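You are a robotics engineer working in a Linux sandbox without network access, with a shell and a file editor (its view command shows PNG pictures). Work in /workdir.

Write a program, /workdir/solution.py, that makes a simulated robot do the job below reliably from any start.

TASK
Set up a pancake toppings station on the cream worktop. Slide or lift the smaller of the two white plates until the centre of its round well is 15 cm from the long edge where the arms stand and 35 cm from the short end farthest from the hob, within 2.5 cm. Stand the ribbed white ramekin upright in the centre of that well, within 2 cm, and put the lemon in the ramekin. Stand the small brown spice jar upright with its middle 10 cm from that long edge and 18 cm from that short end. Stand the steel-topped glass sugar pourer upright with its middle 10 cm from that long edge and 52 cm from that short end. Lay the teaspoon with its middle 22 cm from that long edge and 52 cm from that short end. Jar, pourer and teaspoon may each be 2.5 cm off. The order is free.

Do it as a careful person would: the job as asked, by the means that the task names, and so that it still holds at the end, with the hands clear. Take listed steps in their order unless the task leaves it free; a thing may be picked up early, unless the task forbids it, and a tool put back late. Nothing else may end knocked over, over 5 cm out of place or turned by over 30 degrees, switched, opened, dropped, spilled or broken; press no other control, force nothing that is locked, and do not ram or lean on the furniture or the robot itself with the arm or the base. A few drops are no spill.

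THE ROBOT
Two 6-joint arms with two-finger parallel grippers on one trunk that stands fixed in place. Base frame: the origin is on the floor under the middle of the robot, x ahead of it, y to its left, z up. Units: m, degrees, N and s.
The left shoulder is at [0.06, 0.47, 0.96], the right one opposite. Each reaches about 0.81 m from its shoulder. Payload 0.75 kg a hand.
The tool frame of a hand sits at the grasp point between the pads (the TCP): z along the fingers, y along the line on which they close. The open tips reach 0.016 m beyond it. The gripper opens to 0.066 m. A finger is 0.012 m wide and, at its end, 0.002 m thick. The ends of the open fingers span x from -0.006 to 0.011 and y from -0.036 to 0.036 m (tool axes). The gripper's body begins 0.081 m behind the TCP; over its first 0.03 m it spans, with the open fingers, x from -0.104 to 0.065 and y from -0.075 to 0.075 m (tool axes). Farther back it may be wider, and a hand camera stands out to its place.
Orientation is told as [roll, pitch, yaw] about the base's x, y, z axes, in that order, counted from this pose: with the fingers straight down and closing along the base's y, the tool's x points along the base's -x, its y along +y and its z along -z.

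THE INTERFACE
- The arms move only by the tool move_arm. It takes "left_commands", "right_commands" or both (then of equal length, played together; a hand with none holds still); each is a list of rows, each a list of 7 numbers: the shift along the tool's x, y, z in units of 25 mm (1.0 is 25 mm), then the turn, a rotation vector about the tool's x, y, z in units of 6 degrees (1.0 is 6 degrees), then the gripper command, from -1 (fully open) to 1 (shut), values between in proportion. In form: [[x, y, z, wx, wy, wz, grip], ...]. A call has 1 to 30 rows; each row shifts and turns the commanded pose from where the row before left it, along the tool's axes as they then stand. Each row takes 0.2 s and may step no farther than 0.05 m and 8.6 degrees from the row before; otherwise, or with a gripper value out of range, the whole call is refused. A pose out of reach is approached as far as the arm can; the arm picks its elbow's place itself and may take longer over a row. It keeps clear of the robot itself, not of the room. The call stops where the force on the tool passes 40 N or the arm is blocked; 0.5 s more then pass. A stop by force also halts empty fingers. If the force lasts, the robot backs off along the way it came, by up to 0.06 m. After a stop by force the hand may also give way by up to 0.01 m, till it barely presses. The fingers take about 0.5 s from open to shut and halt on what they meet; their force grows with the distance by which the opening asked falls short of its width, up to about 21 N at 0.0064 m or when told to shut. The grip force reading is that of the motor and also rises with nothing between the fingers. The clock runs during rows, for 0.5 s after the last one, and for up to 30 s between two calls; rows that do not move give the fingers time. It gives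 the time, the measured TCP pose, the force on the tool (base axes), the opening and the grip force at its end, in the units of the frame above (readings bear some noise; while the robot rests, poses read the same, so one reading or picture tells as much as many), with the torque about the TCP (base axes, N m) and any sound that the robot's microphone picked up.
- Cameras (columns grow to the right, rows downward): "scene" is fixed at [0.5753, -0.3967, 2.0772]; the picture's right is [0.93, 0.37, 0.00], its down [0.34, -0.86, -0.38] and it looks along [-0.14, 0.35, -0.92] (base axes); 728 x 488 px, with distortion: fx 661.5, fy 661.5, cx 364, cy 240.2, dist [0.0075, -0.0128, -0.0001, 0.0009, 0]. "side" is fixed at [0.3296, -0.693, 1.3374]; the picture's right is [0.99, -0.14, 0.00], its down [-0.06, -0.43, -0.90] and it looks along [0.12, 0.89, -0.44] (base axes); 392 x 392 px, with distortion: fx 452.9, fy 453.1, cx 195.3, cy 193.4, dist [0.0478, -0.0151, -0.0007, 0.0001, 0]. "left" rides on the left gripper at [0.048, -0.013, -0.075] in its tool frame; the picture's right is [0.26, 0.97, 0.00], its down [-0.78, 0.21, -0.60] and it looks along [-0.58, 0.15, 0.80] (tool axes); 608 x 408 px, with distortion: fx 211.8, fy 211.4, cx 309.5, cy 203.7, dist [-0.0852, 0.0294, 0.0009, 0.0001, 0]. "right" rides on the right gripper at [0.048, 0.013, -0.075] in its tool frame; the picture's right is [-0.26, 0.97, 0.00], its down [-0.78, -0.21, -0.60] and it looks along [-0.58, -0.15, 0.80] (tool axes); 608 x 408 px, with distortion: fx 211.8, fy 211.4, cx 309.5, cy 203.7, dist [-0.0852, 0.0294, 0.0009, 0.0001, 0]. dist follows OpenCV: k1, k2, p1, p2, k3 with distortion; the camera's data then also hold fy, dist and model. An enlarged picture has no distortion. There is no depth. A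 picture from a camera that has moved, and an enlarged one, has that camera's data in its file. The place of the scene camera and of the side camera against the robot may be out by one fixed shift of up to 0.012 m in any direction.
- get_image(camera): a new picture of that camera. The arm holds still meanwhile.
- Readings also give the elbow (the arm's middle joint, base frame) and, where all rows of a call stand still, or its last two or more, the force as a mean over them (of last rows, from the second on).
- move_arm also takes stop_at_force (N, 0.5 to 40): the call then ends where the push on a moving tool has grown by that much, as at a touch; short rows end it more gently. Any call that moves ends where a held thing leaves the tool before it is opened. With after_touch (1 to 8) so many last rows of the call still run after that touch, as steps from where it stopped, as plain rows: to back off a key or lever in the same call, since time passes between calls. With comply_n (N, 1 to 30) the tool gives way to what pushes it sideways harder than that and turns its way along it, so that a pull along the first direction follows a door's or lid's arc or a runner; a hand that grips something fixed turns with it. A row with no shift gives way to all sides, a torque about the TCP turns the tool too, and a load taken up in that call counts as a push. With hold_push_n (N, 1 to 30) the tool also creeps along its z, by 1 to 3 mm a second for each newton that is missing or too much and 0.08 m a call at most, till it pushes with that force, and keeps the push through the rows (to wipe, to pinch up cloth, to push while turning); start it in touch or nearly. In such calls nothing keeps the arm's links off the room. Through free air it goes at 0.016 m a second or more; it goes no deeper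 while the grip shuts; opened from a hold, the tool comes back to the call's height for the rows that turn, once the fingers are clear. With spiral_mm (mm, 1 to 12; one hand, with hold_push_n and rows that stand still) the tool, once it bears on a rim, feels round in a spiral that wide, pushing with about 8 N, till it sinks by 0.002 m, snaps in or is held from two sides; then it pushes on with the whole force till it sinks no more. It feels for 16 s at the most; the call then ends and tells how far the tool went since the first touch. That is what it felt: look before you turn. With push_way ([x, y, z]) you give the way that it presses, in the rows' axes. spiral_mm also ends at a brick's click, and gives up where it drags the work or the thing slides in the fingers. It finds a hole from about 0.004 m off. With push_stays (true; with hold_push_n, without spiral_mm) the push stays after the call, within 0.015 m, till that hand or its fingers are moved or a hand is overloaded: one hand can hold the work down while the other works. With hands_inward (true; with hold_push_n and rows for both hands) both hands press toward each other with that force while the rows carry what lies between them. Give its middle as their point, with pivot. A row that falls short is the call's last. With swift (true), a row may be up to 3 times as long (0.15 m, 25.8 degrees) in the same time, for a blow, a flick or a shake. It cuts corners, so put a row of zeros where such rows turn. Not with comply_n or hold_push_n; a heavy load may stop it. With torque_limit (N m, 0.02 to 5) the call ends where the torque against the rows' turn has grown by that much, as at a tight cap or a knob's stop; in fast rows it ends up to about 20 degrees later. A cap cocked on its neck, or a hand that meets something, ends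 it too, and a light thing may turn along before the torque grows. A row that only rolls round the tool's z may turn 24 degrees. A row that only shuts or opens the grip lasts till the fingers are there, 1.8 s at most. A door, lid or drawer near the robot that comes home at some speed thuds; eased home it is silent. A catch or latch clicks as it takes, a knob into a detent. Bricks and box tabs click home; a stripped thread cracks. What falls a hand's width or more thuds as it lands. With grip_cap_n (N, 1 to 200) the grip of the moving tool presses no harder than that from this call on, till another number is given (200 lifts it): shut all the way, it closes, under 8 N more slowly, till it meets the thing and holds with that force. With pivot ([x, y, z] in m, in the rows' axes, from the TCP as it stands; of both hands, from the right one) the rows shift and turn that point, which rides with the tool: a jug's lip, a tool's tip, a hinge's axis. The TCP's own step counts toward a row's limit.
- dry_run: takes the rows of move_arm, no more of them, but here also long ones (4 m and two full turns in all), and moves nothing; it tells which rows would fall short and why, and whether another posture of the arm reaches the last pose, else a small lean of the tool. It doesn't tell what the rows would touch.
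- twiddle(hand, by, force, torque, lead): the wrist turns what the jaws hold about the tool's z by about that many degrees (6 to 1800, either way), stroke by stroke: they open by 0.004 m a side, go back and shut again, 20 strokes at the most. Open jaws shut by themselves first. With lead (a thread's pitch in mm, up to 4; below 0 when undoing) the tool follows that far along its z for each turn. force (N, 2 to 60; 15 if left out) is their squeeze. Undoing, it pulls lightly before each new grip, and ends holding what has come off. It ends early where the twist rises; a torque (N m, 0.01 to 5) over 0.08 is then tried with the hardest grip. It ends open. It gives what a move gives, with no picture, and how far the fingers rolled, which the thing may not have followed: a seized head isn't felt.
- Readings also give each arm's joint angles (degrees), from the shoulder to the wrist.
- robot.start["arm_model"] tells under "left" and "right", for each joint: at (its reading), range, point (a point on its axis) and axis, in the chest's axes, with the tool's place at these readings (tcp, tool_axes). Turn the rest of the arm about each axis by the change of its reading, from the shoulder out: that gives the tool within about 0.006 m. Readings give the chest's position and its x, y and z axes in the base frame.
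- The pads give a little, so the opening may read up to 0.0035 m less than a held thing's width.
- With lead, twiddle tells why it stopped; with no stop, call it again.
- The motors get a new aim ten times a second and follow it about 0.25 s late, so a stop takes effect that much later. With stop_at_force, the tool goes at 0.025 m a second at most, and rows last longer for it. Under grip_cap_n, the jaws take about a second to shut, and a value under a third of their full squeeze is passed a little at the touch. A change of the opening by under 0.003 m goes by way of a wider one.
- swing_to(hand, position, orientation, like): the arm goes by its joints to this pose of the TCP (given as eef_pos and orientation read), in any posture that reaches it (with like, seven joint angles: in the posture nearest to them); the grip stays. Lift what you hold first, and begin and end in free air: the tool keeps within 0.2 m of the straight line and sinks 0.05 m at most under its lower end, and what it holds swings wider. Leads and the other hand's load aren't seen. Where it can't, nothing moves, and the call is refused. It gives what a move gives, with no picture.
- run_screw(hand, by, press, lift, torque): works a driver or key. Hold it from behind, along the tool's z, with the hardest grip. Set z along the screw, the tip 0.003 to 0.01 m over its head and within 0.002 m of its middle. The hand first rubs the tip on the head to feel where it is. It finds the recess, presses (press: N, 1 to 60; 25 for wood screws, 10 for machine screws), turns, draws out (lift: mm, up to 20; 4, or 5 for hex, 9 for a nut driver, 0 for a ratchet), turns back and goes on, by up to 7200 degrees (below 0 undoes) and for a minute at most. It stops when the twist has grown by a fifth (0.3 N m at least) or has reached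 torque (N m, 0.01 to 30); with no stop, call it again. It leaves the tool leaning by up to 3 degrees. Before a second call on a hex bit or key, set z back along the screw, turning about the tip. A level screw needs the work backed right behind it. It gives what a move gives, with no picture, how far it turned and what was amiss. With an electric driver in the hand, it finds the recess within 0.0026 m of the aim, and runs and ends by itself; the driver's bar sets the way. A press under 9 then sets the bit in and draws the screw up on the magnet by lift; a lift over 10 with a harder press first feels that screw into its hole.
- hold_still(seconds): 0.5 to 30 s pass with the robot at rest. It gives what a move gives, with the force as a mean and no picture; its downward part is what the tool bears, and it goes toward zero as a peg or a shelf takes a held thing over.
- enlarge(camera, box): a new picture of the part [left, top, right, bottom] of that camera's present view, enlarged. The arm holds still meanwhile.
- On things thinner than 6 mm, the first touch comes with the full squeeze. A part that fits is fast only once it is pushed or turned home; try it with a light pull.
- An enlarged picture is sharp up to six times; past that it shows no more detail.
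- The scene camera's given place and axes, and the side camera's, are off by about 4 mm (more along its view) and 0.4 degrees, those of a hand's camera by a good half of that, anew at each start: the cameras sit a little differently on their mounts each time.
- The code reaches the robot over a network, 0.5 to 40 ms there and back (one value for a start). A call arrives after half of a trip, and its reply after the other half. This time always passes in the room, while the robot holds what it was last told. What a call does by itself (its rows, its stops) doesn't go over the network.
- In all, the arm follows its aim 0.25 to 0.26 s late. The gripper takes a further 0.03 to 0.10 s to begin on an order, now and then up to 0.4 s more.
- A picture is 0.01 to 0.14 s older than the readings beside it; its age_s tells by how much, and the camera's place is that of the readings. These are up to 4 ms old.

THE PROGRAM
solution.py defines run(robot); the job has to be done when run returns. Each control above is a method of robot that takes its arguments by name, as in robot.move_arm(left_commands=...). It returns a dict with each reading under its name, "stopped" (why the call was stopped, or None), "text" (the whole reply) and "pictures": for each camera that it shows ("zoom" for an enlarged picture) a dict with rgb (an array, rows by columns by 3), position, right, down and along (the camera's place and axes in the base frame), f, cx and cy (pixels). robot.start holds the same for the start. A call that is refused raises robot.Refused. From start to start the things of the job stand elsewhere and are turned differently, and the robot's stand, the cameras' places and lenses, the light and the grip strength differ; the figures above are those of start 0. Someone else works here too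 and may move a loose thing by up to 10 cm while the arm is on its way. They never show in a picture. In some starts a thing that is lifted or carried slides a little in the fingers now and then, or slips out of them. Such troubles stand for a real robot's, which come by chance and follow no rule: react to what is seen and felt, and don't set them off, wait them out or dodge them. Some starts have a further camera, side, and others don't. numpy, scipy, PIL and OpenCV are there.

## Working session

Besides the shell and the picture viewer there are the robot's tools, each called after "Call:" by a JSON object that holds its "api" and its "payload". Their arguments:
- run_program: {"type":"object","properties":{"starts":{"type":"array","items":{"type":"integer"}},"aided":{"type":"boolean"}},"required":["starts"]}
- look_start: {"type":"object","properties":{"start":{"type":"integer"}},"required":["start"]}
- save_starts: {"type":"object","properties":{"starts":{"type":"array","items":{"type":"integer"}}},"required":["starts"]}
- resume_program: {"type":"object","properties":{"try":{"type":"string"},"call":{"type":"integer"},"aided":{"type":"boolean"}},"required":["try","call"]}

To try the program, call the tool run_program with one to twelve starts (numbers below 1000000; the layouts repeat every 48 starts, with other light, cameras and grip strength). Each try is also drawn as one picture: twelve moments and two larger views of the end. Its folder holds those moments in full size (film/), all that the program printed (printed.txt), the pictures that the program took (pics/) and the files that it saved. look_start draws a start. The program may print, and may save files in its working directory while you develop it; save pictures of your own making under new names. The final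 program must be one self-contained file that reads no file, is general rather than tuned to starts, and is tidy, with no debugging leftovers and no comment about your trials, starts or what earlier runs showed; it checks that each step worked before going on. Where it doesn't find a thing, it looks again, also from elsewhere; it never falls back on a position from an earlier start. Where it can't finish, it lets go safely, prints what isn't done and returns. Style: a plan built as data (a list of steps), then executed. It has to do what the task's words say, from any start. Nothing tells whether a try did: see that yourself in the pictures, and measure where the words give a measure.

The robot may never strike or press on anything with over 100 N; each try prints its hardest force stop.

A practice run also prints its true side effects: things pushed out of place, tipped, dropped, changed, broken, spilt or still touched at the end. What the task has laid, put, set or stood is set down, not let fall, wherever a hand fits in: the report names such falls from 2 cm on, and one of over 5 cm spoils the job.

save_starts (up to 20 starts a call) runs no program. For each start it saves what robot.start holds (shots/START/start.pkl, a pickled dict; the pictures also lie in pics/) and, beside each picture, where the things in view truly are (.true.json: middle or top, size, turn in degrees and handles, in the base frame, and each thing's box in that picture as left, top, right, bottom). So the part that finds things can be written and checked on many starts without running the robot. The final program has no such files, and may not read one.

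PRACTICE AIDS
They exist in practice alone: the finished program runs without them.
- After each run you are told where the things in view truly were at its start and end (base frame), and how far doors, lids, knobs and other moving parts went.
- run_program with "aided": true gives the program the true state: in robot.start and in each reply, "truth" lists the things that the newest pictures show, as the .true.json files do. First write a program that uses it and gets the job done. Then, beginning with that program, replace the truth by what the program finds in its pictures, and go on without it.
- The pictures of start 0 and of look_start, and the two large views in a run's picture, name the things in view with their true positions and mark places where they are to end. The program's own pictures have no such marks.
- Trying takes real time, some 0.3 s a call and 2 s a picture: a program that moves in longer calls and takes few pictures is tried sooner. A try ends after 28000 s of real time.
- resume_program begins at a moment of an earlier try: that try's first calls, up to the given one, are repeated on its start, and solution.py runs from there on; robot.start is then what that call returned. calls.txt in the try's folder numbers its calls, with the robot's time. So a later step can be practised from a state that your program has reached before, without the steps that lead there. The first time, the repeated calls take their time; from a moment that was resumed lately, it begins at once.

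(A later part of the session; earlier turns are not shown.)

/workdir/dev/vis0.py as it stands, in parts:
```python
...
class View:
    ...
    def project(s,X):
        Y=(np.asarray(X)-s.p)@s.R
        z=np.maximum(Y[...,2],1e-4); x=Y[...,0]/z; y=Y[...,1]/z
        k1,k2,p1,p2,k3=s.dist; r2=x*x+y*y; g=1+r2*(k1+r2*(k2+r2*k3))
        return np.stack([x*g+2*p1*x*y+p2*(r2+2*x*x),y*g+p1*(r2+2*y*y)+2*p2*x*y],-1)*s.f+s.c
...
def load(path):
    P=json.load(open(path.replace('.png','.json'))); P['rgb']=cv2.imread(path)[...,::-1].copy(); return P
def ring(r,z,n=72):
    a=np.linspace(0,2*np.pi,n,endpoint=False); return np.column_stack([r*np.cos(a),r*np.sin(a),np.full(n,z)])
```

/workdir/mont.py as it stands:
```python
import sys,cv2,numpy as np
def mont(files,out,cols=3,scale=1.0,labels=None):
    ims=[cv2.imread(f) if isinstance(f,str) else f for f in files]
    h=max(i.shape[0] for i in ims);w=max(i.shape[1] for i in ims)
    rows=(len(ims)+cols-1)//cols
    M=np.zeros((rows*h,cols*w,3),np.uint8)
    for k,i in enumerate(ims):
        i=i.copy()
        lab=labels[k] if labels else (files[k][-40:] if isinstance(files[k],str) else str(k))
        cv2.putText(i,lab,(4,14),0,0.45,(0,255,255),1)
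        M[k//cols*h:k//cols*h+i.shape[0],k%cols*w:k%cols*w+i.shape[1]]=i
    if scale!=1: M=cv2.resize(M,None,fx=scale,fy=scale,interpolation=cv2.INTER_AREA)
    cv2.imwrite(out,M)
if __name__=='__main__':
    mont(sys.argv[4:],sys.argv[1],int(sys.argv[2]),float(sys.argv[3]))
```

View /workdir/v/m1.png

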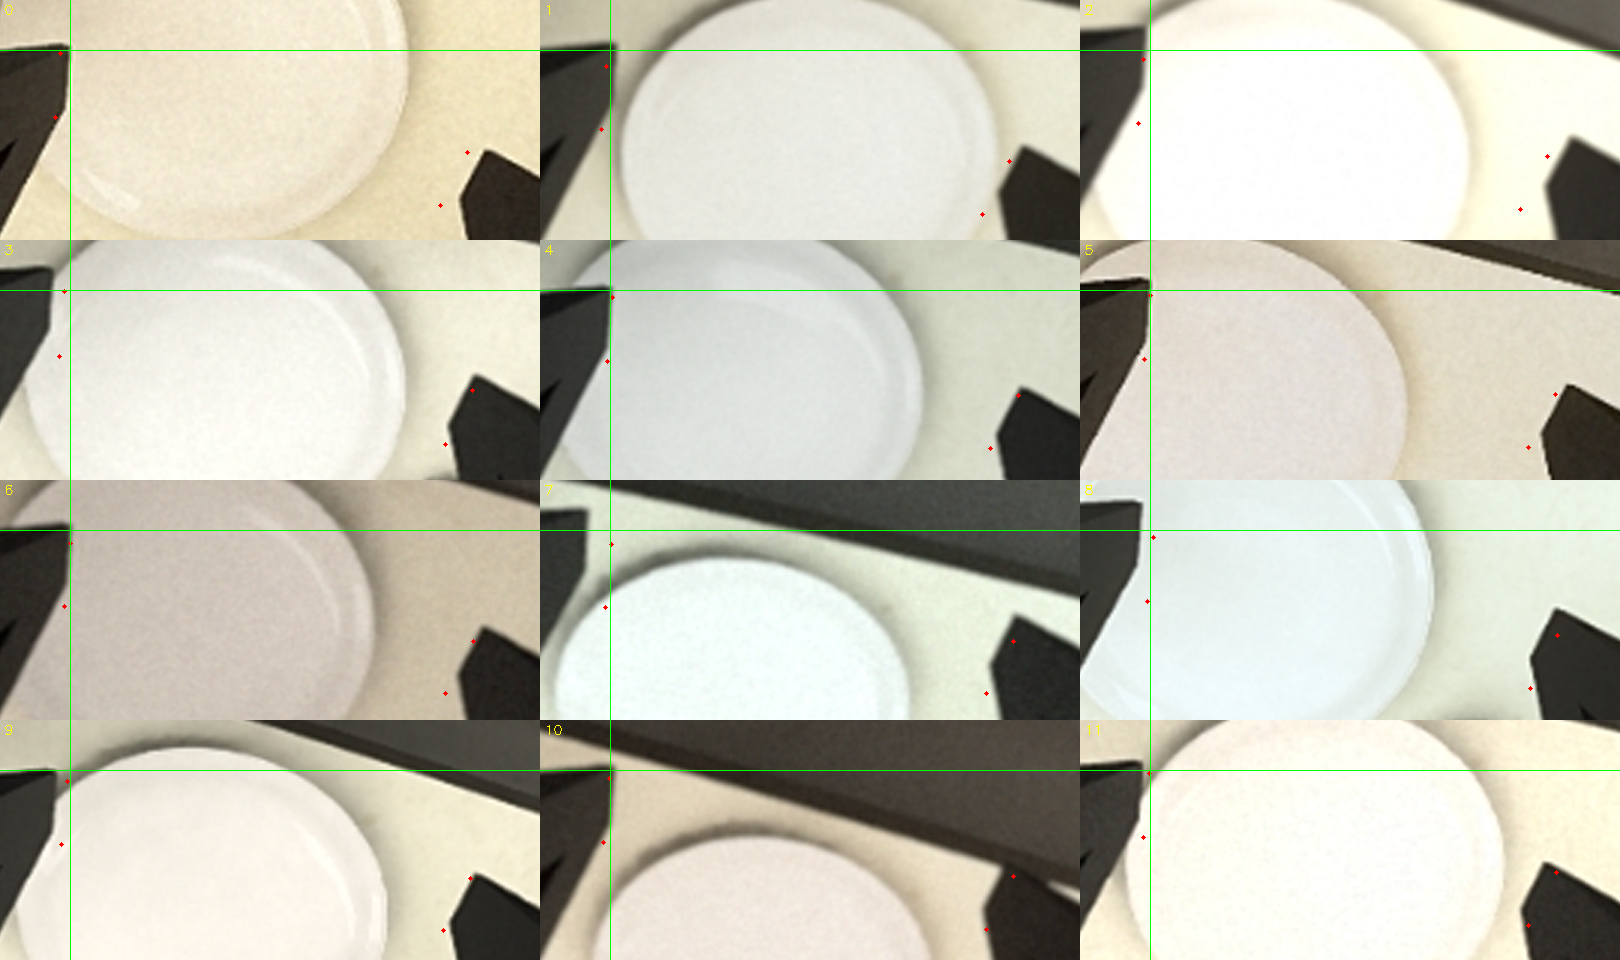

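```bash
cd /workdir && cat > dev/vis1.py <<'E'
from vis0 import *
import copy
from scipy.optimize import least_squares
def unit(v): return v/np.maximum(np.linalg.norm(v,axis=-1,keepdims=True),1e-12)
def lathe(prof): return np.concatenate([ring(r,z,48) for r,z in prof])
def lemon_cloud():
    s=np.sin(np.linspace(-1.5,1.5,25)); X=lathe(zip(0.0289*(1-abs(s)**2.2)**(1/2.2),s*0.0385))
    return X[:,[2,0,1]]+[0,0,0.0283]
# cue: weights on (log brightness, blueness) of inside minus outside
PARTS={'plate':[(lathe([(0.0992,0.019)]),(3,12))],
 'ramekin':[(lathe([(0.0442,0.044)]),(3,10)),(lathe([(0.0395,0.0445)]),(-6,0))],
 'jar':[(lathe([(0.018,0.1025),(0.019,0.1005),(0.021,0.072),(0.021,0.056)]),(-2,-0.5))],
 'pourer':[(lathe([(0.0145,0.1335),(0.0265,0.124)]),(-1.5,0)),(lathe([(0.028,0.086),(0.031,0.005)]),(-4,0))],
 'lemon':[(lemon_cloud(),(0,-1.5))]}
def feats(v):
    a=np.log(v.rgb.astype(np.float32)+12); return np.dstack([a.mean(2),a[...,2]-a[...,:2].mean(2)])
def outline(cloud,eye,n=64):
    w=unit(cloud.mean(0)-eye); a=unit(np.cross(w,[1,0.3,0.1])); b=np.cross(w,a)
    d=cloud-eye; uv=np.column_stack([d@a,d@b])/np.maximum(d@w,1e-3)[:,None]
    k=cv2.convexHull((uv*1e4).astype(np.float32),returnPoints=False)[:,0]; k=np.r_[k,k[0]]
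    s=np.r_[0,np.cumsum(np.linalg.norm(np.diff(uv[k],axis=0),axis=1))]; t=np.linspace(0,s[-1],n,endpoint=False)
    X=np.column_stack([np.interp(t,s,cloud[k,i]) for i in range(3)])
    return X,unit(np.roll(X,-1,0)-np.roll(X,1,0))
def line(a,b,eye,n=120):
    a=np.array(a,float);b=np.array(b,float);t=unit(b-a); s0=(eye-a)@t; h=np.linalg.norm(eye-a-s0*t)
    s=s0+h*np.tan(np.linspace(np.arctan(-s0/h),np.arctan((np.linalg.norm(b-a)-s0)/h),n))
    return a+s[:,None]*t,np.tile(t,(n,1))
def finger_mask(v,p,R,w):
    m=np.zeros(v.rgb.shape[:2],np.uint8)
    for sg in(-1,1):
        P=np.array([(x,sg*(w/2+y),z) for x,y,z in [(-.006,0,.016),(.007,0,.016),(.007,.003,.016),(.016,.025,-.035),(.028,.004,-.045),(.028,.03,-.045),(.03,.03,-.07),(-.028,.005,-.06),(-.028,.005,-.09)]])
        uv=np.clip(v.project(p+P@R.T),-3000,3000)
        cv2.fillConvexPoly(m,cv2.convexHull(uv.astype(np.int32)),1)
    return cv2.dilate(m,np.ones((21,21),np.uint8))
def sample(img,uv,border=0): return cv2.remap(img,uv.astype(np.float32),None,cv2.INTER_LINEAR,borderValue=border)
def match(v,F,free,X,T,cue,reach,straight):
    uv=v.project(X); t=unit(v.project(X+1e-4*T)-uv); n=np.column_stack([t[:,1],-t[:,0]])
    ok=(sample(free,uv[None])[0]>0.9)&((X-v.p)@v.R[:,2]>0.02)
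    if ok.sum()<10: return None
    X,uv,n=X[ok],uv[ok],n[ok]
    K=int(reach*1.5)+6; k=np.arange(-K,K+1); G=uv[:,None]+k[None,:,None]*n[:,None]
    prof=sample(F,G)@np.array(cue,np.float32); val=cv2.erode(sample(free,G),np.ones((1,7),np.uint8))>0.9
    resp=cv2.filter2D(prof,-1,np.array([[.15,.4,.45,0,-.45,-.4,-.15]],np.float32))*val
    sc=np.tanh(np.maximum(resp,0)); sc=0.5*(sc+cv2.dilate(sc,np.ones((1,3),np.uint8)))
    if straight:
        s=(uv-uv[0])@unit(uv[-1]-uv[0]); s=s/s[-1]; B=np.column_stack([1-s,s])
    else: B=n
    g=np.arange(-reach,reach+1); H=np.stack(np.meshgrid(g,g),-1).reshape(-1,2)
    idx=np.clip(np.rint(H@B.T).astype(int)+K,3,2*K-3); i=np.arange(len(X))
    tot=sc[i,idx].mean(1); j=idx[tot.argmax()]
    j=j+resp[i[:,None],j[:,None]+np.arange(-2,3)].argmax(1)-2
    a,b,c=resp[i,j-1],resp[i,j],resp[i,j+1]
    good=(b>0.25)&(b>=a)&(b>=c)
    off=j-K+0.5*(a-c)/np.minimum(a-2*b+c,-1e-6)
    if good.sum()<8: return None
    return X[good],(uv+off[:,None]*n)[good],n[good],tot.max()
def moved(v,x,c):
    w=copy.copy(v); D=Rot.from_rotvec(x[3:]).as_matrix(); w.R=D@v.R; w.p=c+D@(v.p-c)+x[:3]; return w
NAMES={'side plate':'plate','ramekin':'ramekin','spice jar':'jar','sugar pourer':'pourer','lemon':'lemon'}
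def localise(P,truth,draw=False):
    h=P['cam']; r=P['r']; v=View(P); p=np.array(r[h+'_eef_pos']); R=Rot.from_euler('xyz',r[h+'_orientation'],degrees=True).as_matrix()@np.diag([-1,1,-1])
    F=feats(v); F[...,0]=v.rgb.mean(2)/160; free=(1-finger_mask(v,p,R,r[h+'_gripper_width'])).astype(np.float32)
    T={NAMES.get(t['name']):t for t in truth}; x0,y0=np.array(T['plate']['centre'][:2])-[0.11,0.45]
    C=[(x0,y0+1.0,.85),(x0,y0,.85),(x0+.76,y0,.85),(x0+.76,y0+1.0,.85)]
    x=np.zeros(6)
    for reach in (25,10,4,3):
        w=moved(v,x,p); M=[]
        for a,b in zip(C[1:],C[:-1]): M.append(match(w,F,free,*line(a,b,w.p),(2,0),reach,True))
        for nme,parts in PARTS.items():
            for cloud,cue in parts:
                cl=Rot.from_euler('z',T[nme]['yaw'],degrees=True).apply(cloud)+[*T[nme]['centre'][:2],.85]
                M.append(match(w,F,free,*outline(cl,w.p),cue,reach,False))
        M=[m for m in M if m and m[3]>0.35]
        X,U,N=[np.concatenate([m[i] for m in M]) for i in range(3)]
        f=lambda x: np.r_[((moved(v,x,p).project(X)-U)*N).sum(1),x[:3]/0.01,x[3:]/0.1]
        s=least_squares(f,x,loss='cauchy',f_scale=max(0.7,reach/5),x_scale=0.01); x=s.x
    cov=np.linalg.inv(s.jac.T@s.jac)
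    im=None
    if draw:
        im=v.rgb[...,::-1].copy(); im[free==0]//=2
        for u in U: cv2.circle(im,tuple(np.rint(u).astype(int)),0,(0,255,0),-1)
        for u in moved(v,x,p).project(X): cv2.circle(im,tuple(np.rint(u).astype(int)),0,(0,0,255),-1)
    return x,np.sqrt(np.diag(cov)),np.median(abs(s.fun)),len(M),R,im
E
cat > dev/t4.py <<'E'
import sys,pickle; sys.path+=['dev','.']
from vis1 import *
from mont import mont
np.set_printoptions(suppress=True,linewidth=200)
ims=[]
for s in (0,1,5,8):
    d=pickle.load(open(f'runs/004_start{s}/data.pkl','rb'))
    for P in d['pics']:
        if P['cam'] not in('left','right'): continue
        x,sd,res,n,R,im=localise(P,d['start']['truth'],True); ims.append(im); h=P['cam']
        q=P['r'][h+'_joint angles']; A=Rot.from_euler('z',q[0]*(1 if h=='right' else -1),degrees=True).as_matrix()
        print(s,h[0],'rad/tan/up mm',(A.T@x[:3]*1000).round(1),'deg',np.degrees(A.T@x[3:]).round(1),'sd',(sd[:3].max()*1000).round(1),res.round(2),n,np.array(q)[[0,1,3,5,6]].round().astype(int),(R.T@(P['position']-P['r'][h+'_eef_pos'])*1000).round(1) if s==0 else '')
mont(ims[:6]+ims[13:19],'v/m1.png',4,0.8)
E
time python3 dev/t4.py
```

```text
0 r rad/tan/up mm [-0.5 -0.2  0.1] deg [-0.   2.   2.5] sd 0.6 0.2 7 [43 -5 95 71  1] [ 46.9  11.  -74.6]
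0 r rad/tan/up mm [-2.7  0.5 -2.1] deg [-0.3  2.   2.8] sd 0.6 0.28 6 [34  8 82 70 -1] [ 46.6  10.9 -74.7]
0 r rad/tan/up mm [-2.3 -1.2 -0.9] deg [-1.2  2.3  1.9] sd 0.4 0.36 7 [ 35  -2 105  34  -1] [ 47.1  11.3 -74.3]
0 r rad/tan/up mm [ 9.9 -4.2  5.5] deg [-0.4  3.9  1.2] sd 1.2 0.06 3 [26 20 74 41 -1] [ 47.   11.4 -73.8]
0 r rad/tan/up mm [0.8 1.4 3.4] deg [-1.   3.2  1.5] sd 4.9 0.08 3 [26 20 73 42 39] [ 46.4  12.  -74. ]
0 r rad/tan/up mm [12.5 -8.   5. ] deg [0.1 3.8 1.2] sd 1.8 0.07 3 [ 26  21  73  42 -40] [ 47.7  11.3 -73.9]
0 r rad/tan/up mm [ 1.5 -7.2 17.1] deg [0.  3.8 1.2] sd 1.1 0.3 4 [41 27 65 38  0] [ 47.1  11.2 -73.9]
0 r rad/tan/up mm [ 2.6 -2.6 -2.9] deg [-0.4  1.9  2.4] sd 1.1 0.24 5 [44 17 72 72 59] [ 45.9  12.4 -74.7]
0 r rad/tan/up mm [-1.6 -6.5 -2.8] deg [1.1 1.2 2.3] sd 0.3 0.35 7 [ 44  16  73  72 -60] [ 48.6  11.3 -74.5]
0 r rad/tan/up mm [-0.4 -2.3  0.4] deg [1.1 1.8 3.4] sd 0.4 0.21 6 [38 16 71 94 -1] [ 47.   11.3 -74.9]
0 r rad/tan/up mm [-3.2 -1.9  1.2] deg [0.6 1.  2.8] sd 0.7 0.14 5 [ 35  23  71  86 -56] [ 48.3  11.3 -74.9]
0 r rad/tan/up mm [-4.2 -1.9  1.6] deg [0.7 0.7 2.9] sd 0.4 0.29 7 [ 35  23  71  86 -56] [ 48.2  11.1 -74.9]
0 r rad/tan/up mm [-3.8 -2.1  1.5] deg [0.7 0.8 2.9] sd 0.4 0.35 7 [ 35  23  71  86 -56] [ 48.3  11.2 -74.9]
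0 l rad/tan/up mm [5.2 1.3 1.8] deg [ 1.1 -1.2 -0.3] sd 0.6 0.72 7 [43 -5 95 71  0] [ 48.2 -11.7 -74.9]
0 l rad/tan/up mm [1.2 1.1 1.1] deg [ 0.8 -0.8 -1.4] sd 0.7 0.55 6 [35  8 81 70  0] [ 47.7 -11.4 -74.8]
0 l rad/tan/up mm [ 4.6 -2.7  1.6] deg [ 1.1 -0.1 -1. ] sd 0.6 0.56 8 [ 34  -3 105  34  -1] [ 47.9 -11.3 -74.8]
0 l rad/tan/up mm [22.2  0.6 -3.1] deg [ 0.2 -0.3 -2.5] sd 2.4 0.12 3 [27 21 72 42  0] [ 48.1 -11.3 -74.9]
0 l rad/tan/up mm [-0.8 -0.2 -2.8] deg [-0.1 -1.  -2.2] sd 10.0 0.05 2 [ 27  21  72  42 -40] [ 48.4 -12.  -74.4]
0 l rad/tan/up mm [  0.6 -10.1   5.2] deg [ 0.9 -0.2 -1.9] sd 1.4 0.12 4 [26 21 72 42 39] [ 47.  -11.8 -74.9]
0 l rad/tan/up mm [12.6  7.1 -0.4] deg [-0.1 -1.  -2.9] sd 1.4 0.15 4 [40 28 64 38  1] [ 48.  -11.7 -75.1]
0 l rad/tan/up mm [ 5.9 -1.  -2.2] deg [ 0.8 -1.1  0.1] sd 0.6 0.48 8 [ 44  16  72  72 -60] [ 48.7 -12.1 -74.9]
0 l rad/tan/up mm [ 5.8 -0.  -1. ] deg [ 1.2 -1.2 -0.9] sd 0.5 0.14 6 [44 16 73 73 60] [ 47.1 -11.7 -74.9]
0 l rad/tan/up mm [ 5.2  2.6 -3.7] deg [ 0.5 -1.5  0.4] sd 0.6 0.45 6 [39 16 70 94  0] [ 48.  -11.6 -74.6]
1 r rad/tan/up mm [ 1.4 -1.4 10.1] deg [-1.9  0.6  1.1] sd 0.7 0.52 9 [43 -5 95 71  0] 
1 r rad/tan/up mm [ 1.9 -0.6  5.2] deg [-2.7  0.7  1.3] sd 0.4 0.26 5 [35  8 81 70  0] 
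1 r rad/tan/up mm [-0.6  3.   5.1] deg [-2.9  0.6  1.5] sd 0.3 0.18 6 [ 35  -2 105  34   0] 
1 r rad/tan/up mm [ 0.5 10.3 11.9] deg [-2.7  2.   0.2] sd 1.6 0.14 3 [26 20 73 42 -1] 
1 r rad/tan/up mm [ 0.4  0.9 -0.7] deg [-2.9  0.9  0.7] sd 10.0 0.08 2 [26 21 73 42 39] 
1 r rad/tan/up mm [ 0.1 -0.   0.2] deg [-2.8  0.8  0.9] sd 10.0 0.09 1 [ 26  21  72  42 -40] 
1 r rad/tan/up mm [10.6  1.7  1.8] deg [-2.1  0.7  1.9] sd 4.6 0.24 3 [40 27 65 38  0] 
1 r rad/tan/up mm [2.3 0.3 3.9] deg [-2.3  0.5  1. ] sd 0.6 0.58 7 [44 16 72 72 60] 
1 r rad/tan/up mm [ 3.6 -1.8  3.8] deg [-2.3  0.5  1.2] sd 1.1 0.12 4 [ 44  16  73  72 -60] 
1 r rad/tan/up mm [ 2.8 -2.9  9.3] deg [-1.4  0.7  1.4] sd 0.5 0.52 9 [38 16 71 94 -1] 
1 l rad/tan/up mm [ 2.4  7.6 -0.1] deg [ 0.4  1.1 -5. ] sd 0.9 0.24 4 [44 -5 95 71  0] 
1 l rad/tan/up mm [ 1.5 11.3  5.2] deg [ 0.   1.6 -5.7] sd 1.4 0.32 5 [35  8 82 70  0] 
1 l rad/tan/up mm [14.  13.8 -4.8] deg [ 1.8  1.2 -5.2] sd 1.5 0.54 8 [ 34  -3 105  34  -1] 
1 l rad/tan/up mm [ 4.   2.5 -1.2] deg [ 1.9  2.  -3.7] sd 1.1 0.18 4 [26 20 74 41 -1] 
1 l rad/tan/up mm [12.   4.5 -7.6] deg [ 1.5  1.5 -5.1] sd 0.8 0.2 4 [ 26  21  72  42 -41] 
1 l rad/tan/up mm [ 5.1  5.1 -1. ] deg [ 1.6  1.8 -5. ] sd 0.9 0.21 4 [26 21 72 42 39] 
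1 l rad/tan/up mm [ 2.   9.5 -2.4] deg [ 1.8  1.1 -3.9] sd 0.6 0.72 6 [40 27 65 38  0] 
1 l rad/tan/up mm [2.2 8.  1.5] deg [ 0.5  1.4 -4.5] sd 0.4 0.75 10 [ 44  16  73  72 -60] 
1 l rad/tan/up mm [ 2.7 13.7  2.4] deg [-0.1  1.2 -5.4] sd 0.9 0.35 6 [44 16 73 72 59] 
1 l rad/tan/up mm [4.8 8.6 5.4] deg [-1.6  1.6 -4.6] sd 0.6 0.81 6 [38 16 71 95  0] 
5 r rad/tan/up mm [2.6 0.6 1.5] deg [3.3 1.3 0.4] sd 0.7 0.25 7 [43 -5 95 71  0] 
5 r rad/tan/up mm [ 1.9 -1.6  4. ] deg [3.5 1.4 0.9] sd 0.3 0.35 6 [35  8 82 70  0] 
5 r rad/tan/up mm [ 1.1 -6.5  4.3] deg [ 2.5  1.6 -0.5] sd 0.3 0.39 6 [ 34  -3 106  34  -1] 
5 r rad/tan/up mm [ 3.8 -5.2  8. ] deg [ 2.9  2.6 -0.7] sd 1.2 0.13 3 [26 20 73 42 -1] 
5 r rad/tan/up mm [ 6.9 -6.5  5.9] deg [ 2.7  2.6 -0.7] sd 0.6 0.12 3 [26 21 73 42 40] 
5 r rad/tan/up mm [ 4.5 -6.2  9.8] deg [ 3.2  2.5 -0.7] sd 4.3 0.13 3 [ 26  21  72  42 -40] 
5 r rad/tan/up mm [ -8.6 -10.7   9.2] deg [ 2.8  1.9 -1.2] sd 9.7 0.17 2 [40 28 64 39  0] 
5 r rad/tan/up mm [ 2.7 -5.6 -2.9] deg [3.  0.9 0.7] sd 0.6 0.51 7 [44 16 73 72 60] 
5 r rad/tan/up mm [ 0.9 -4.5  0.3] deg [4.1 0.5 0.6] sd 1.2 0.45 6 [ 44  16  73  72 -60] 
5 r rad/tan/up mm [ 3.1 -3.1  0.2] deg [4.3 0.9 1.3] sd 0.4 0.27 6 [38 16 71 95 -1] 
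5 l rad/tan/up mm [ 1.   9.1 -2. ] deg [-0.8  2.4 -0.9] sd 0.6 0.57 7 [43 -5 95 71  0] 
5 l rad/tan/up mm [-1.2  8.1 -5.9] deg [-0.8  2.1 -2.3] sd 0.6 0.6 5 [34  9 81 70 -1] 
5 l rad/tan/up mm [ 4.   4.8 -6.4] deg [ 0.2  2.8 -1.3] sd 0.6 0.32 7 [ 34  -2 105  34  -1] 
5 l rad/tan/up mm [-10.7   6.   10.4] deg [0.1 4.5 0.1] sd 7.5 0.16 3 [27 21 72 42 -1] 
5 l rad/tan/up mm [ -1.1  -0.3 -11.4] deg [-0.4  2.2 -2.6] sd 10.4 0.05 2 [ 26  21  72  42 -40] 
5 l rad/tan/up mm [ -1.1  -0.2 -11.8] deg [ 0.6  1.9 -3.2] sd 10.3 0.04 2 [26 21 72 42 39] 
5 l rad/tan/up mm [ 15.   17.7 -10.7] deg [-0.7  2.1 -3.2] sd 3.2 0.17 3 [40 28 64 38  0] 
5 l rad/tan/up mm [ 2.6  5.8 -5.5] deg [-0.3  2.3 -0.7] sd 0.6 0.46 7 [ 44  17  72  73 -60] 
5 l rad/tan/up mm [ 1.5  7.2 -2.3] deg [-0.   2.1 -1.7] sd 0.6 0.22 5 [44 16 73 72 60] 
5 l rad/tan/up mm [ 1.6  8.7 -1.6] deg [-1.2  2.1 -0.5] sd 0.6 0.68 7 [39 16 71 94  1] 
8 r rad/tan/up mm [10.9  4.8 -1.6] deg [-5.1 -2.   2.9] sd 0.6 0.25 7 [43 -5 95 71  0] 
8 r rad/tan/up mm [9.7 4.4 2.3] deg [-4.4 -1.6  3. ] sd 0.4 0.25 5 [35  8 82 70  0] 
8 r rad/tan/up mm [7.9 9.8 7.4] deg [-4.7 -1.7  3.3] sd 0.4 0.37 6 [ 34  -3 105  34  -1] 
8 r rad/tan/up mm [ 4.8  9.2 -0.6] deg [-4.8 -1.7  2.5] sd 10.1 0.05 2 [26 20 73 41 -1] 
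8 r rad/tan/up mm [ 9.6 14.9 14.9] deg [-4.3  0.2  1.8] sd 1.0 0.08 3 [26 21 72 42 40] 
8 r rad/tan/up mm [ 5.1  9.8 -0.1] deg [-4.7 -1.8  2.6] sd 10.0 0.07 2 [ 26  21  72  42 -40] 
8 r rad/tan/up mm [7.5 6.9 6.7] deg [-4.1 -1.7  3.2] sd 10.2 0.23 2 [40 27 65 39 -1] 
8 r rad/tan/up mm [8.7 3.6 1.7] deg [-3.6 -1.8  2.7] sd 0.6 0.76 7 [44 16 72 73 59] 
8 r rad/tan/up mm [11.6  4.9 -0.6] deg [-3.5 -2.3  2.8] sd 0.4 0.45 8 [ 44  16  73  72 -60] 
8 r rad/tan/up mm [ 8.7  1.  -5.6] deg [-3.7 -1.9  2.9] sd 0.3 0.26 6 [38 16 71 94 -1] 
8 l rad/tan/up mm [ 1.6 10.5  0.1] deg [-2.9  1.6  0.5] sd 0.7 0.52 7 [43 -5 95 71  0] 
8 l rad/tan/up mm [ 2.4  6.8 -1. ] deg [-2.   2.   0.8] sd 0.5 0.45 7 [35  8 82 70  0] 
8 l rad/tan/up mm [ 1.6  8.3 -1.3] deg [-2.2  1.9  0.8] sd 0.6 0.3 6 [ 35  -2 105  34  -1] 
8 l rad/tan/up mm [ 30.1  25.8 -13.8] deg [-3.7  2.  -3.1] sd 10.1 0.09 3 [27 20 74 41  0] 
8 l rad/tan/up mm [-1.2 -0.2 -6.2] deg [-2.4  1.5 -0.7] sd 10.3 0.05 2 [ 26  20  73  42 -40] 
8 l rad/tan/up mm [-1.2  0.  -7.8] deg [-2.4  1.6 -0.5] sd 10.3 0.05 2 [26 20 73 42 40] 
8 l rad/tan/up mm [ 4.3 29.9 -2. ] deg [-3.7  1.8 -2.3] sd 5.1 0.16 3 [40 27 65 38  0] 
8 l rad/tan/up mm [ 2.2  6.  -2. ] deg [-2.4  1.6  0.5] sd 0.7 0.71 8 [ 44  16  72  72 -60] 
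8 l rad/tan/up mm [-0.6  9.6 -0.5] deg [-2.5  1.6  0.4] sd 0.5 0.35 6 [44 16 73 72 60] 
8 l rad/tan/up mm [ 1.9 11.2 -1.4] deg [-3.3  1.3  0.5] sd 0.5 0.54 6 [38 16 71 95  0] 
real	0m5.142s
user	0m6.305s
sys	0m0.175s
```

View /workdir/v/m1.png

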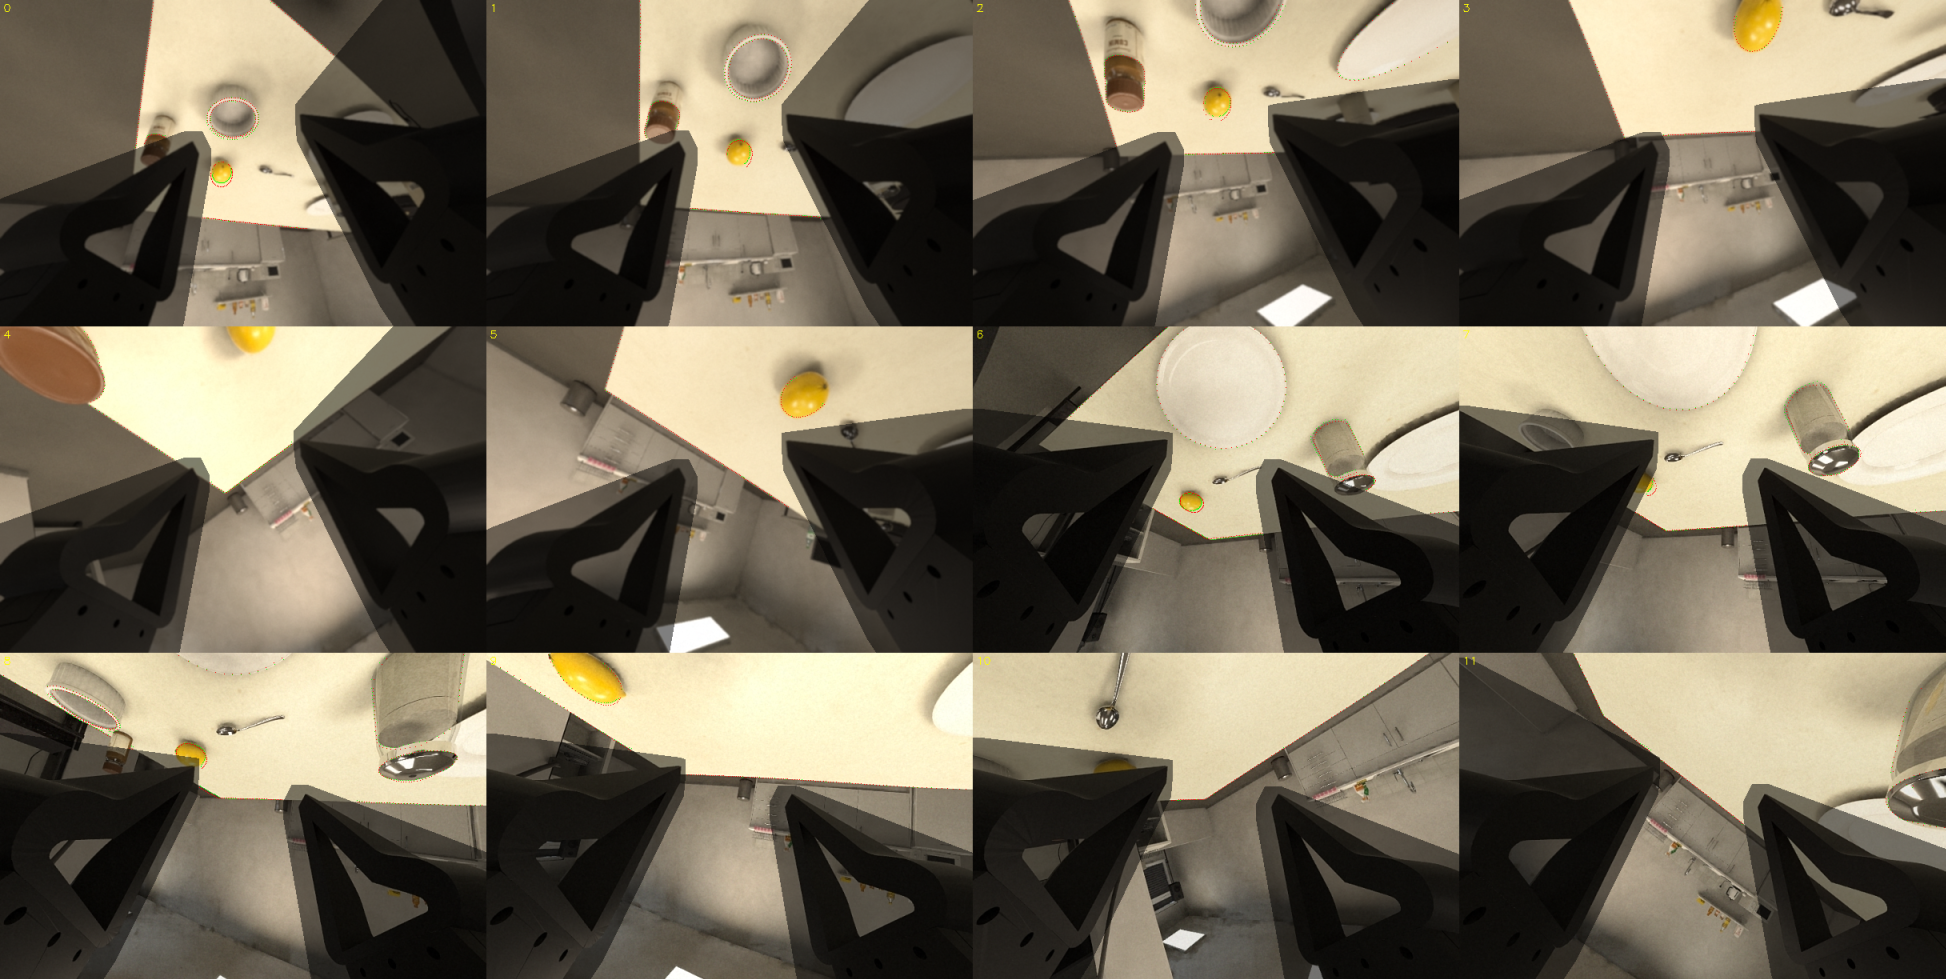

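```bash
cd /workdir && sed -i 's/return x,np.sqrt(np.diag(cov)),np.median(abs(s.fun)),len(M),R,im/return x,np.sqrt(np.diag(cov)),np.median(abs(s.fun)),M,R,im/' dev/vis1.py && cat > dev/kin0.py <<'E'
import numpy as np
from scipy.spatial.transform import Rotation as Rot
SH={'left':np.array([.06,.47,.96]),'right':np.array([.06,-.47,.96])}
L1,L2,L3=0.3058,0.3000,0.1998
LT=np.array([[0,0,1.],[0,1,0],[-1,0,0]])
def rx(a): c,s=np.cos(a),np.sin(a); return np.array([[1,0,0],[0,c,-s],[0,s,c]])
def ry(a): c,s=np.cos(a),np.sin(a); return np.array([[c,0,s],[0,1,0],[-s,0,c]])
def rz(a): c,s=np.cos(a),np.sin(a); return np.array([[c,-s,0],[s,c,0],[0,0,1]])
def fk(h,q):
    A=rz(q[0])@ry(q[1]); B=A@ry(q[2]); C=B@rx(q[3])@ry(q[4])@rx(q[5])
    return SH[h]+L1*A[:,0]+L2*B[:,0]+L3*C[:,0], C@LT
def ik(h,p,R):
    w=p-L3*R[:,2]-SH[h]; d=np.linalg.norm(w); q0=np.arctan2(w[1],w[0])
    q2=np.arccos(np.clip((d*d-L1*L1-L2*L2)/(2*L1*L2),-1,1))
    q1=-np.arcsin(w[2]/d)-np.arctan2(L2*np.sin(q2),L1+L2*np.cos(q2))
    M=(rz(q0)@ry(q1+q2)).T@R@LT.T
    return np.array([q0,q1,q2,np.arctan2(M[1,0],-M[2,0]),np.arccos(M[0,0]),np.arctan2(M[0,1],M[0,2])])
def rpose(r,h): return np.array(r[h+'_eef_pos']), Rot.from_euler('xyz',r[h+'_orientation'],degrees=True).as_matrix()@np.diag([-1.,1,-1])
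E
cat > dev/t5.py <<'E'
import sys,pickle; sys.path+=['dev','.']
from vis1 import *
from kin0 import *
np.set_printoptions(suppress=True,linewidth=200)
for s in (0,1,5,8):
  d=pickle.load(open(f'runs/004_start{s}/data.pkl','rb'))
  for h in SH:
    D=[]
    for P in d['pics']:
        if P['cam']!=h: continue
        x,sd,res,M,R,im=localise(P,d['start']['truth']); v=View(P); p,R=rpose(P['r'],h)
        X,U,N=[np.concatenate([m[i] for m in M]) for i in range(3)]
        D.append((v,ik(h,p,R),X,U,N,R.T@v.R))
    Rm=Rot.from_matrix([e[5] for e in D]).mean().as_matrix(); pm=np.array([.048,.013*(1 if h=='right' else -1),-.075])
    sig=np.r_[[0.04]*6,[0.01]*3,[0.002]*3,[0.003]*3,[0.005]*3,[0.01]*3]
    def f(x,per=False):
        x=x*sig; out=[]
        for v,q,X,U,N,_ in D:
            p,R=fk(h,q); a=L1*np.cos(q[1]); b=L2*np.cos(q[1]+q[2]); c=(rz(q[0]).T@R[:,2])[0]*L3
            p,R=fk(h,q+x[:6]+np.array([0,x[6]*(a+.6*b+.15*c)/.4,x[7]*(b+.25*c)/.3,0,x[8]*c/.2,0]))
            w=copy.copy(v); w.p=p+x[9:12]+R@(pm+x[12:15]); w.R=R@Rot.from_rotvec(x[15:18]).as_matrix()@Rm
            Y=X.copy(); tb=X[:,2]==.85; Y[tb&(X[:,0]>1.0599),0]+=x[18]; Y[tb&(X[:,0]<.3001),0]+=x[19]; Y[tb&(X[:,0]>.3001)&(X[:,0]<1.0599),1]+=x[20]
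            out.append(((w.project(Y)-U)*N).sum(1))
        if per: return [np.median(abs(o)).round(2) for o in out]
        return np.concatenate(out+[x/sig*0.5])
    r=least_squares(f,np.zeros(len(sig)),loss='soft_l1',f_scale=1); x=r.x*sig
    print(s,h,'dq',np.degrees(x[:6]).round(1),'sag',np.degrees(x[6:9]).round(1),'shift',(x[9:12]*1e3).round(1),'mount',(x[12:15]*1e3).round(1),np.degrees(x[15:18]).round(2),'tab',(x[18:]*1e3).round(1)); print('   ',np.array(f(r.x,True)))
  if s in(0,1):
    for e in d['log']:
        h=e['h']
        if h=='right': print(np.degrees(ik(h,*e['cmd'])).round(0),np.degrees(ik(h,*rpose(e['r'],h))-ik(h,*e['cmd'])).round(2))
E
time python3 dev/t5.py
```

```text
0 left dq [-0.6  0.9  9.9  2.4 -1.5 -0.7] sag [ -0.6 -10.5   2.7] shift [-6.3 -3.3 -2.8] mount [1.9 0.5 2.5] [-0.01 -0.27 -0.02] tab [37.8  1.2  3.6]
    [0.26 0.71 0.55 0.44 0.54 0.52 0.32 0.38 0.29 0.39]
0 right dq [-0.5 -2.5  8.2  0.6  0.1 -3.3] sag [ 0.2 -5.5  1.5] shift [ 9.2  5.5 -2.6] mount [1.4 0.9 1.2] [-0.02  0.07 -0.05] tab [48.2  0.4  0.3]
    [0.7  0.73 0.4  0.85 0.31 0.91 0.58 1.03 0.88 0.74 0.28 0.44 0.41]
[ 43. -85.  84.  -0.  71.   0.] [ 0.33  0.83  0.09 -0.13  0.19  0.69]
[ 35. -70.  70.  -0.  70.   0.] [-0.15 -1.11  1.18  0.56 -0.26 -0.52]
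[ 35. -83.  94.   0.  33.  -0.] [-0.13  1.28 -0.39  0.99  0.71 -0.56]
[ 27. -58.  61.   0.  42.  -0.] [-0.17 -0.94  1.37  1.25 -0.43 -0.66]
[ 27. -58.  61.   0.  42.  40.] [-0.25 -0.5   0.63  1.27 -0.17 -1.19]
[ 27. -58.  61.   0.  42. -40.] [-0.29 -0.43  0.4   1.01 -0.02 -0.  ]
[ 41. -51.  53.   0.  38.  -0.] [ 0.02 -0.78  1.44  0.14 -0.26 -0.09]
[ 44. -64.  62.   0.  72.  60.] [ 0.02  1.9  -0.67  0.22 -0.33 -0.6 ]
[ 44. -64.  62.   0.  72. -60.] [-0.12  1.31  0.19  0.37 -0.26  0.09]
[ 38. -64.  59.   0.  95.   0.] [ 0.08  0.93  0.95  0.29 -0.97 -0.54]
[ 35. -55.  59.   0.  86.  35.] [-0.01 -0.52  0.53  0.42  0.07 -0.63]
[ 35. -55.  59.   0.  86. -55.] [-0.07 -0.39  0.24  0.39  0.01  0.31]
[ 35. -55.  59.   0.  86. -55.] [-0.09 -0.37  0.2   0.39  0.02 -0.22]
[ 35. -55.  59.   0.  86. -55.] [-0.08 -0.41  0.28  0.47 -0.08 -0.21]
[ 35. -55.  59.   0.  86. -55.] [-0.1  -0.35  0.2   0.39 -0.   -0.22]
[ 35. -53.  38.   0. 105. -55.] [-0.29 -0.77  1.06  0.37 -0.65 -0.3 ]
[ 63. -89.  82.   0.  97.   0.] [-0.26  0.98 -0.52 -0.   -0.35 -0.17]
1 left dq [-0.2  0.3 -0.7  0.3  1.1  3.8] sag [-0.2 -0.  -0.1] shift [ 1.3  1.2 -4.5] mount [-0.  -1.1 -1.8] [-0.04  0.02  0.05] tab [43.8  0.8 -0.2]
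    [0.22 0.29 0.44 0.17 0.36 0.39 0.43 0.61 0.35 0.34]
1 right dq [ 0.6 -0.1  0.5 -2.5 -1.1 -0.9] sag [0.  0.2 0. ] shift [-3.9  4.5  4.5] mount [ 0.3 -0.7 -2.7] [ 0.06  0.05 -0.01] tab [35.8 -1.   0.1]
    [0.31 0.25 0.28 0.21 0.12 0.37 0.43 0.39 0.44 0.34]
[ 43. -85.  84.  -0.  71.   0.] [ 0.25  1.08 -0.37 -0.17  0.39  0.25]
[ 35. -70.  70.  -0.  70.   0.] [ 0.27 -0.56  0.64  0.3   0.02 -0.33]
[ 35. -83.  94.   0.  33.  -0.] [ 0.07  1.26 -0.48  0.15  0.52 -0.01]
[ 27. -58.  61.   0.  42.  -0.] [-0.29 -0.7   1.    1.14 -0.09 -1.01]
[ 27. -58.  61.   0.  42.  40.] [-0.2  -0.36  0.39  0.48  0.05 -0.6 ]
[ 27. -58.  61.   0.  42. -40.] [-0.22 -0.25  0.12  0.69  0.14 -0.21]
[ 41. -51.  53.   0.  38.  -0.] [-0.11 -0.6   1.06  0.14 -0.06 -0.18]
[ 44. -64.  62.   0.  72.  60.] [ 0.17  1.75 -0.6  -0.06 -0.29 -0.03]
[ 44. -64.  62.   0.  72. -60.] [-0.01  1.33  0.   -0.02  0.1   0.2 ]
[ 38. -64.  59.   0.  95.   0.] [-0.15  1.14  0.41  0.09 -0.55 -0.79]
[ 63. -89.  82.   0.  97.   0.] [-0.29  0.66  0.03 -0.3  -0.69 -0.22]
5 left dq [-0.3 -0.5  3.3  0.8  1.4  0.6] sag [-0.3 -2.5  1. ] shift [ 8.1 -4.  -0.7] mount [-0.5  1.4  2.9] [ 0.28 -0.12 -0.  ] tab [38.   0.3  0.8]
    [0.59 0.66 0.3  0.26 0.56 0.65 0.36 0.89 0.51 0.47]
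5 right dq [-1.3 -2.7 -0.4  3.8  1.2 -2.3] sag [0.4 1.2 0.1] shift [  8.2   0.8 -15. ] mount [-4.2 -0.5 -3.3] [-0.13  0.49 -0.04] tab [40.1  0.1  1.8]
    [0.69 0.27 0.64 0.55 0.65 0.86 0.22 0.94 0.67 0.34]
8 left dq [ 0.3  0.5  0.5 -1.4  0.2 -0.3] sag [-0.2 -0.1 -0. ] shift [3.9 3.7 3.1] mount [-2.9  1.6 -1.3] [-0.08  0.16 -0.01] tab [33.   0.8  3.2]
    [0.32 0.33 0.25 0.16 0.12 0.09 0.2  0.44 0.19 0.31]
8 right dq [ 1.7 -0.6  0.2 -4.1 -2.3 -1.5] sag [ 0.1 -0.5  0.2] shift [-9.3  1.5 -5.1] mount [-2.7 -2.3  4.6] [ 0.09  0.19 -0.01] tab [44.4 -0.4  0.5]
    [0.38 0.23 0.17 0.22 0.25 0.1  0.27 0.34 0.38 0.21]
real	0m6.870s
user	0m11.127s
sys	0m0.100s
```

```bash
cd /workdir && sed -i 's/x0+.76/x0+.80/g' dev/vis1.py && sed -i 's/1.0599/1.0999/g; s/if s in(0,1)/if 0/' dev/t5.py && python3 dev/t5.py; sed -i 's/res.round(2),n,/res.round(2),len(n),/; s/,(R.T@(P.*$/)/' dev/t4.py; python3 dev/t4.py | grep -E '^(0|5) r'
```

```text
0 left dq [-0.5  1.3 10.8  2.4 -3.3 -0.7] sag [-0.7 -9.9  2.5] shift [-7.4 -2.4  8.3] mount [ 2.2 -0.4  3.1] [-0.1  -0.33 -0.01] tab [-1.   1.2  3.1]
    [0.25 0.8  0.52 0.46 0.48 0.51 0.31 0.39 0.26 0.4 ]
0 right dq [-0.4 -2.3  7.   0.5 -0.2 -3.3] sag [ 0.1 -4.2  1.2] shift [ 8.2  4.8 -2.2] mount [1.1 1.1 1.1] [ 0.    0.06 -0.05] tab [14.6  1.   0.3]
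    [0.61 0.82 0.56 1.14 0.35 0.83 0.69 1.13 0.93 0.72 0.33 0.47 0.47]
1 left dq [-0.1  0.3 -0.2  0.4  0.4  3.8] sag [-0.2  0.2 -0.1] shift [ 0.7  0.6 -0.1] mount [ 0.  -1.1 -1. ] [-0.05  0.01  0.05] tab [ 4.8  0.9 -0.5]
    [0.2  0.32 0.49 0.2  0.32 0.38 0.4  0.64 0.35 0.29]
1 right dq [ 0.6 -0.3  1.2 -2.5 -1.1 -0.9] sag [ 0.1 -0.5  0.2] shift [-3.4  4.   2.9] mount [ 0.2 -0.9 -2.4] [ 0.04  0.05 -0.01] tab [-3.2 -1.1  0.5]
    [0.4  0.23 0.29 0.18 0.1  0.39 0.42 0.4  0.42 0.34]
5 left dq [-0.1 -0.3  2.9  0.8  3.   0.7] sag [-0.4 -3.7  1.1] shift [  6.9  -5.3 -11. ] mount [-0.4  1.5 -0.4] [ 0.29 -0.1  -0.  ] tab [-1.3 -0.3  1.1]
    [0.53 0.51 0.39 0.2  0.6  0.69 0.3  0.77 0.57 0.4 ]
5 right dq [-1.3 -2.4 -0.4  3.8  1.2 -2.3] sag [0.4 1.1 0.1] shift [  7.6   0.8 -14.1] mount [-3.8 -0.4 -3.4] [-0.1   0.45 -0.04] tab [-0.2 -0.2  1.5]
    [0.73 0.25 0.6  0.58 0.61 0.87 0.22 0.88 0.77 0.31]
8 left dq [ 0.3  0.6  0.5 -1.4  0.2 -0.3] sag [-0.2 -0.1 -0. ] shift [3.8 4.  3.1] mount [-2.8  1.3 -1.6] [-0.12  0.15 -0.01] tab [-5.5  0.8  2.7]
    [0.3  0.33 0.26 0.14 0.1  0.12 0.21 0.43 0.13 0.34]
8 right dq [ 1.7 -0.2  0.6 -4.1 -2.6 -1.4] sag [-0.  -0.9  0.3] shift [-9.9  0.2 -3.7] mount [-2.1 -1.7  5.2] [ 0.13  0.12 -0.01] tab [5.8 0.1 0.9]
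    [0.44 0.25 0.19 0.21 0.21 0.11 0.25 0.5  0.41 0.26]
0 r rad/tan/up mm [-4.2  1.6 -1.9] deg [-0.6  1.1  2.6] sd 0.6 0.2 7 [43 -5 95 71  1]
0 r rad/tan/up mm [-5.8  2.6 -3.3] deg [-1.1  0.8  2.7] sd 0.5 0.3 6 [34  8 82 70 -1]
0 r rad/tan/up mm [-5.5 -0.3 -2.2] deg [-1.6  1.3  2.1] sd 0.4 0.27 7 [ 35  -2 105  34  -1]
0 r rad/tan/up mm [ 3.4 -3.1  3.2] deg [-1.1  1.8  1.8] sd 1.2 0.07 3 [26 20 74 41 -1]
0 r rad/tan/up mm [-2.1 -0.4 -3.9] deg [-2.1  0.8  2.2] sd 0.7 0.15 4 [26 20 73 42 39]
0 r rad/tan/up mm [ 5.5 -5.9  3. ] deg [-0.8  1.6  1.6] sd 1.8 0.07 3 [ 26  21  73  42 -40]
0 r rad/tan/up mm [-0.9 -7.   5.5] deg [-1.6  1.6  2.1] sd 0.6 0.28 4 [41 27 65 38  0]
0 r rad/tan/up mm [-0.9 -0.8 -3. ] deg [-1.2  0.9  3.3] sd 1.5 0.38 5 [44 17 72 72 59]
0 r rad/tan/up mm [-5.5 -4.1 -1.2] deg [0.2 0.3 2.2] sd 0.4 0.42 8 [ 44  16  73  72 -60]
0 r rad/tan/up mm [-4.8 -0.1 -0.5] deg [0.4 0.6 3.6] sd 0.4 0.16 6 [38 16 71 94 -1]
0 r rad/tan/up mm [-3.2 -1.9  1.2] deg [0.6 1.  2.8] sd 0.7 0.13 5 [ 35  23  71  86 -56]
0 r rad/tan/up mm [-4.2 -1.9  1.6] deg [0.7 0.7 2.9] sd 0.5 0.3 7 [ 35  23  71  86 -56]
0 r rad/tan/up mm [-3.8 -2.1  1.5] deg [0.7 0.8 2.9] sd 0.4 0.36 7 [ 35  23  71  86 -56]
5 r rad/tan/up mm [-0.8  2.4  0.5] deg [2.7 0.4 0.6] sd 0.6 0.24 7 [43 -5 95 71  0]
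5 r rad/tan/up mm [-1.2 -0.2  3.7] deg [3.  0.2 1.1] sd 0.3 0.19 6 [35  8 82 70  0]
5 r rad/tan/up mm [-0.9 -6.1  2.9] deg [ 2.2  0.6 -0.4] sd 0.3 0.25 6 [ 34  -3 106  34  -1]
5 r rad/tan/up mm [-6.1 -4.3  5.8] deg [2.3 0.3 0.5] sd 1.2 0.15 3 [26 20 73 42 -1]
5 r rad/tan/up mm [-3.7 -5.9  4.2] deg [2.2 0.2 0.7] sd 0.7 0.12 3 [26 21 73 42 40]
5 r rad/tan/up mm [-4.4 -4.4  6.3] deg [2.4 0.2 0.1] sd 3.7 0.13 3 [ 26  21  72  42 -40]
5 r rad/tan/up mm [ -7.1 -11.4   7.9] deg [ 2.1  0.6 -0.3] sd 10.6 0.16 2 [40 28 64 39  0]
5 r rad/tan/up mm [-1.  -3.9  2.6] deg [ 3.  -0.3  1.5] sd 0.4 0.33 7 [44 16 73 72 60]
5 r rad/tan/up mm [-1.7 -2.1  3.2] deg [ 3.3 -0.2  0.6] sd 1.0 0.33 6 [ 44  16  73  72 -60]
5 r rad/tan/up mm [-0.1 -1.3  1.1] deg [ 3.8 -0.1  1.7] sd 0.4 0.13 6 [38 16 71 95 -1]
```

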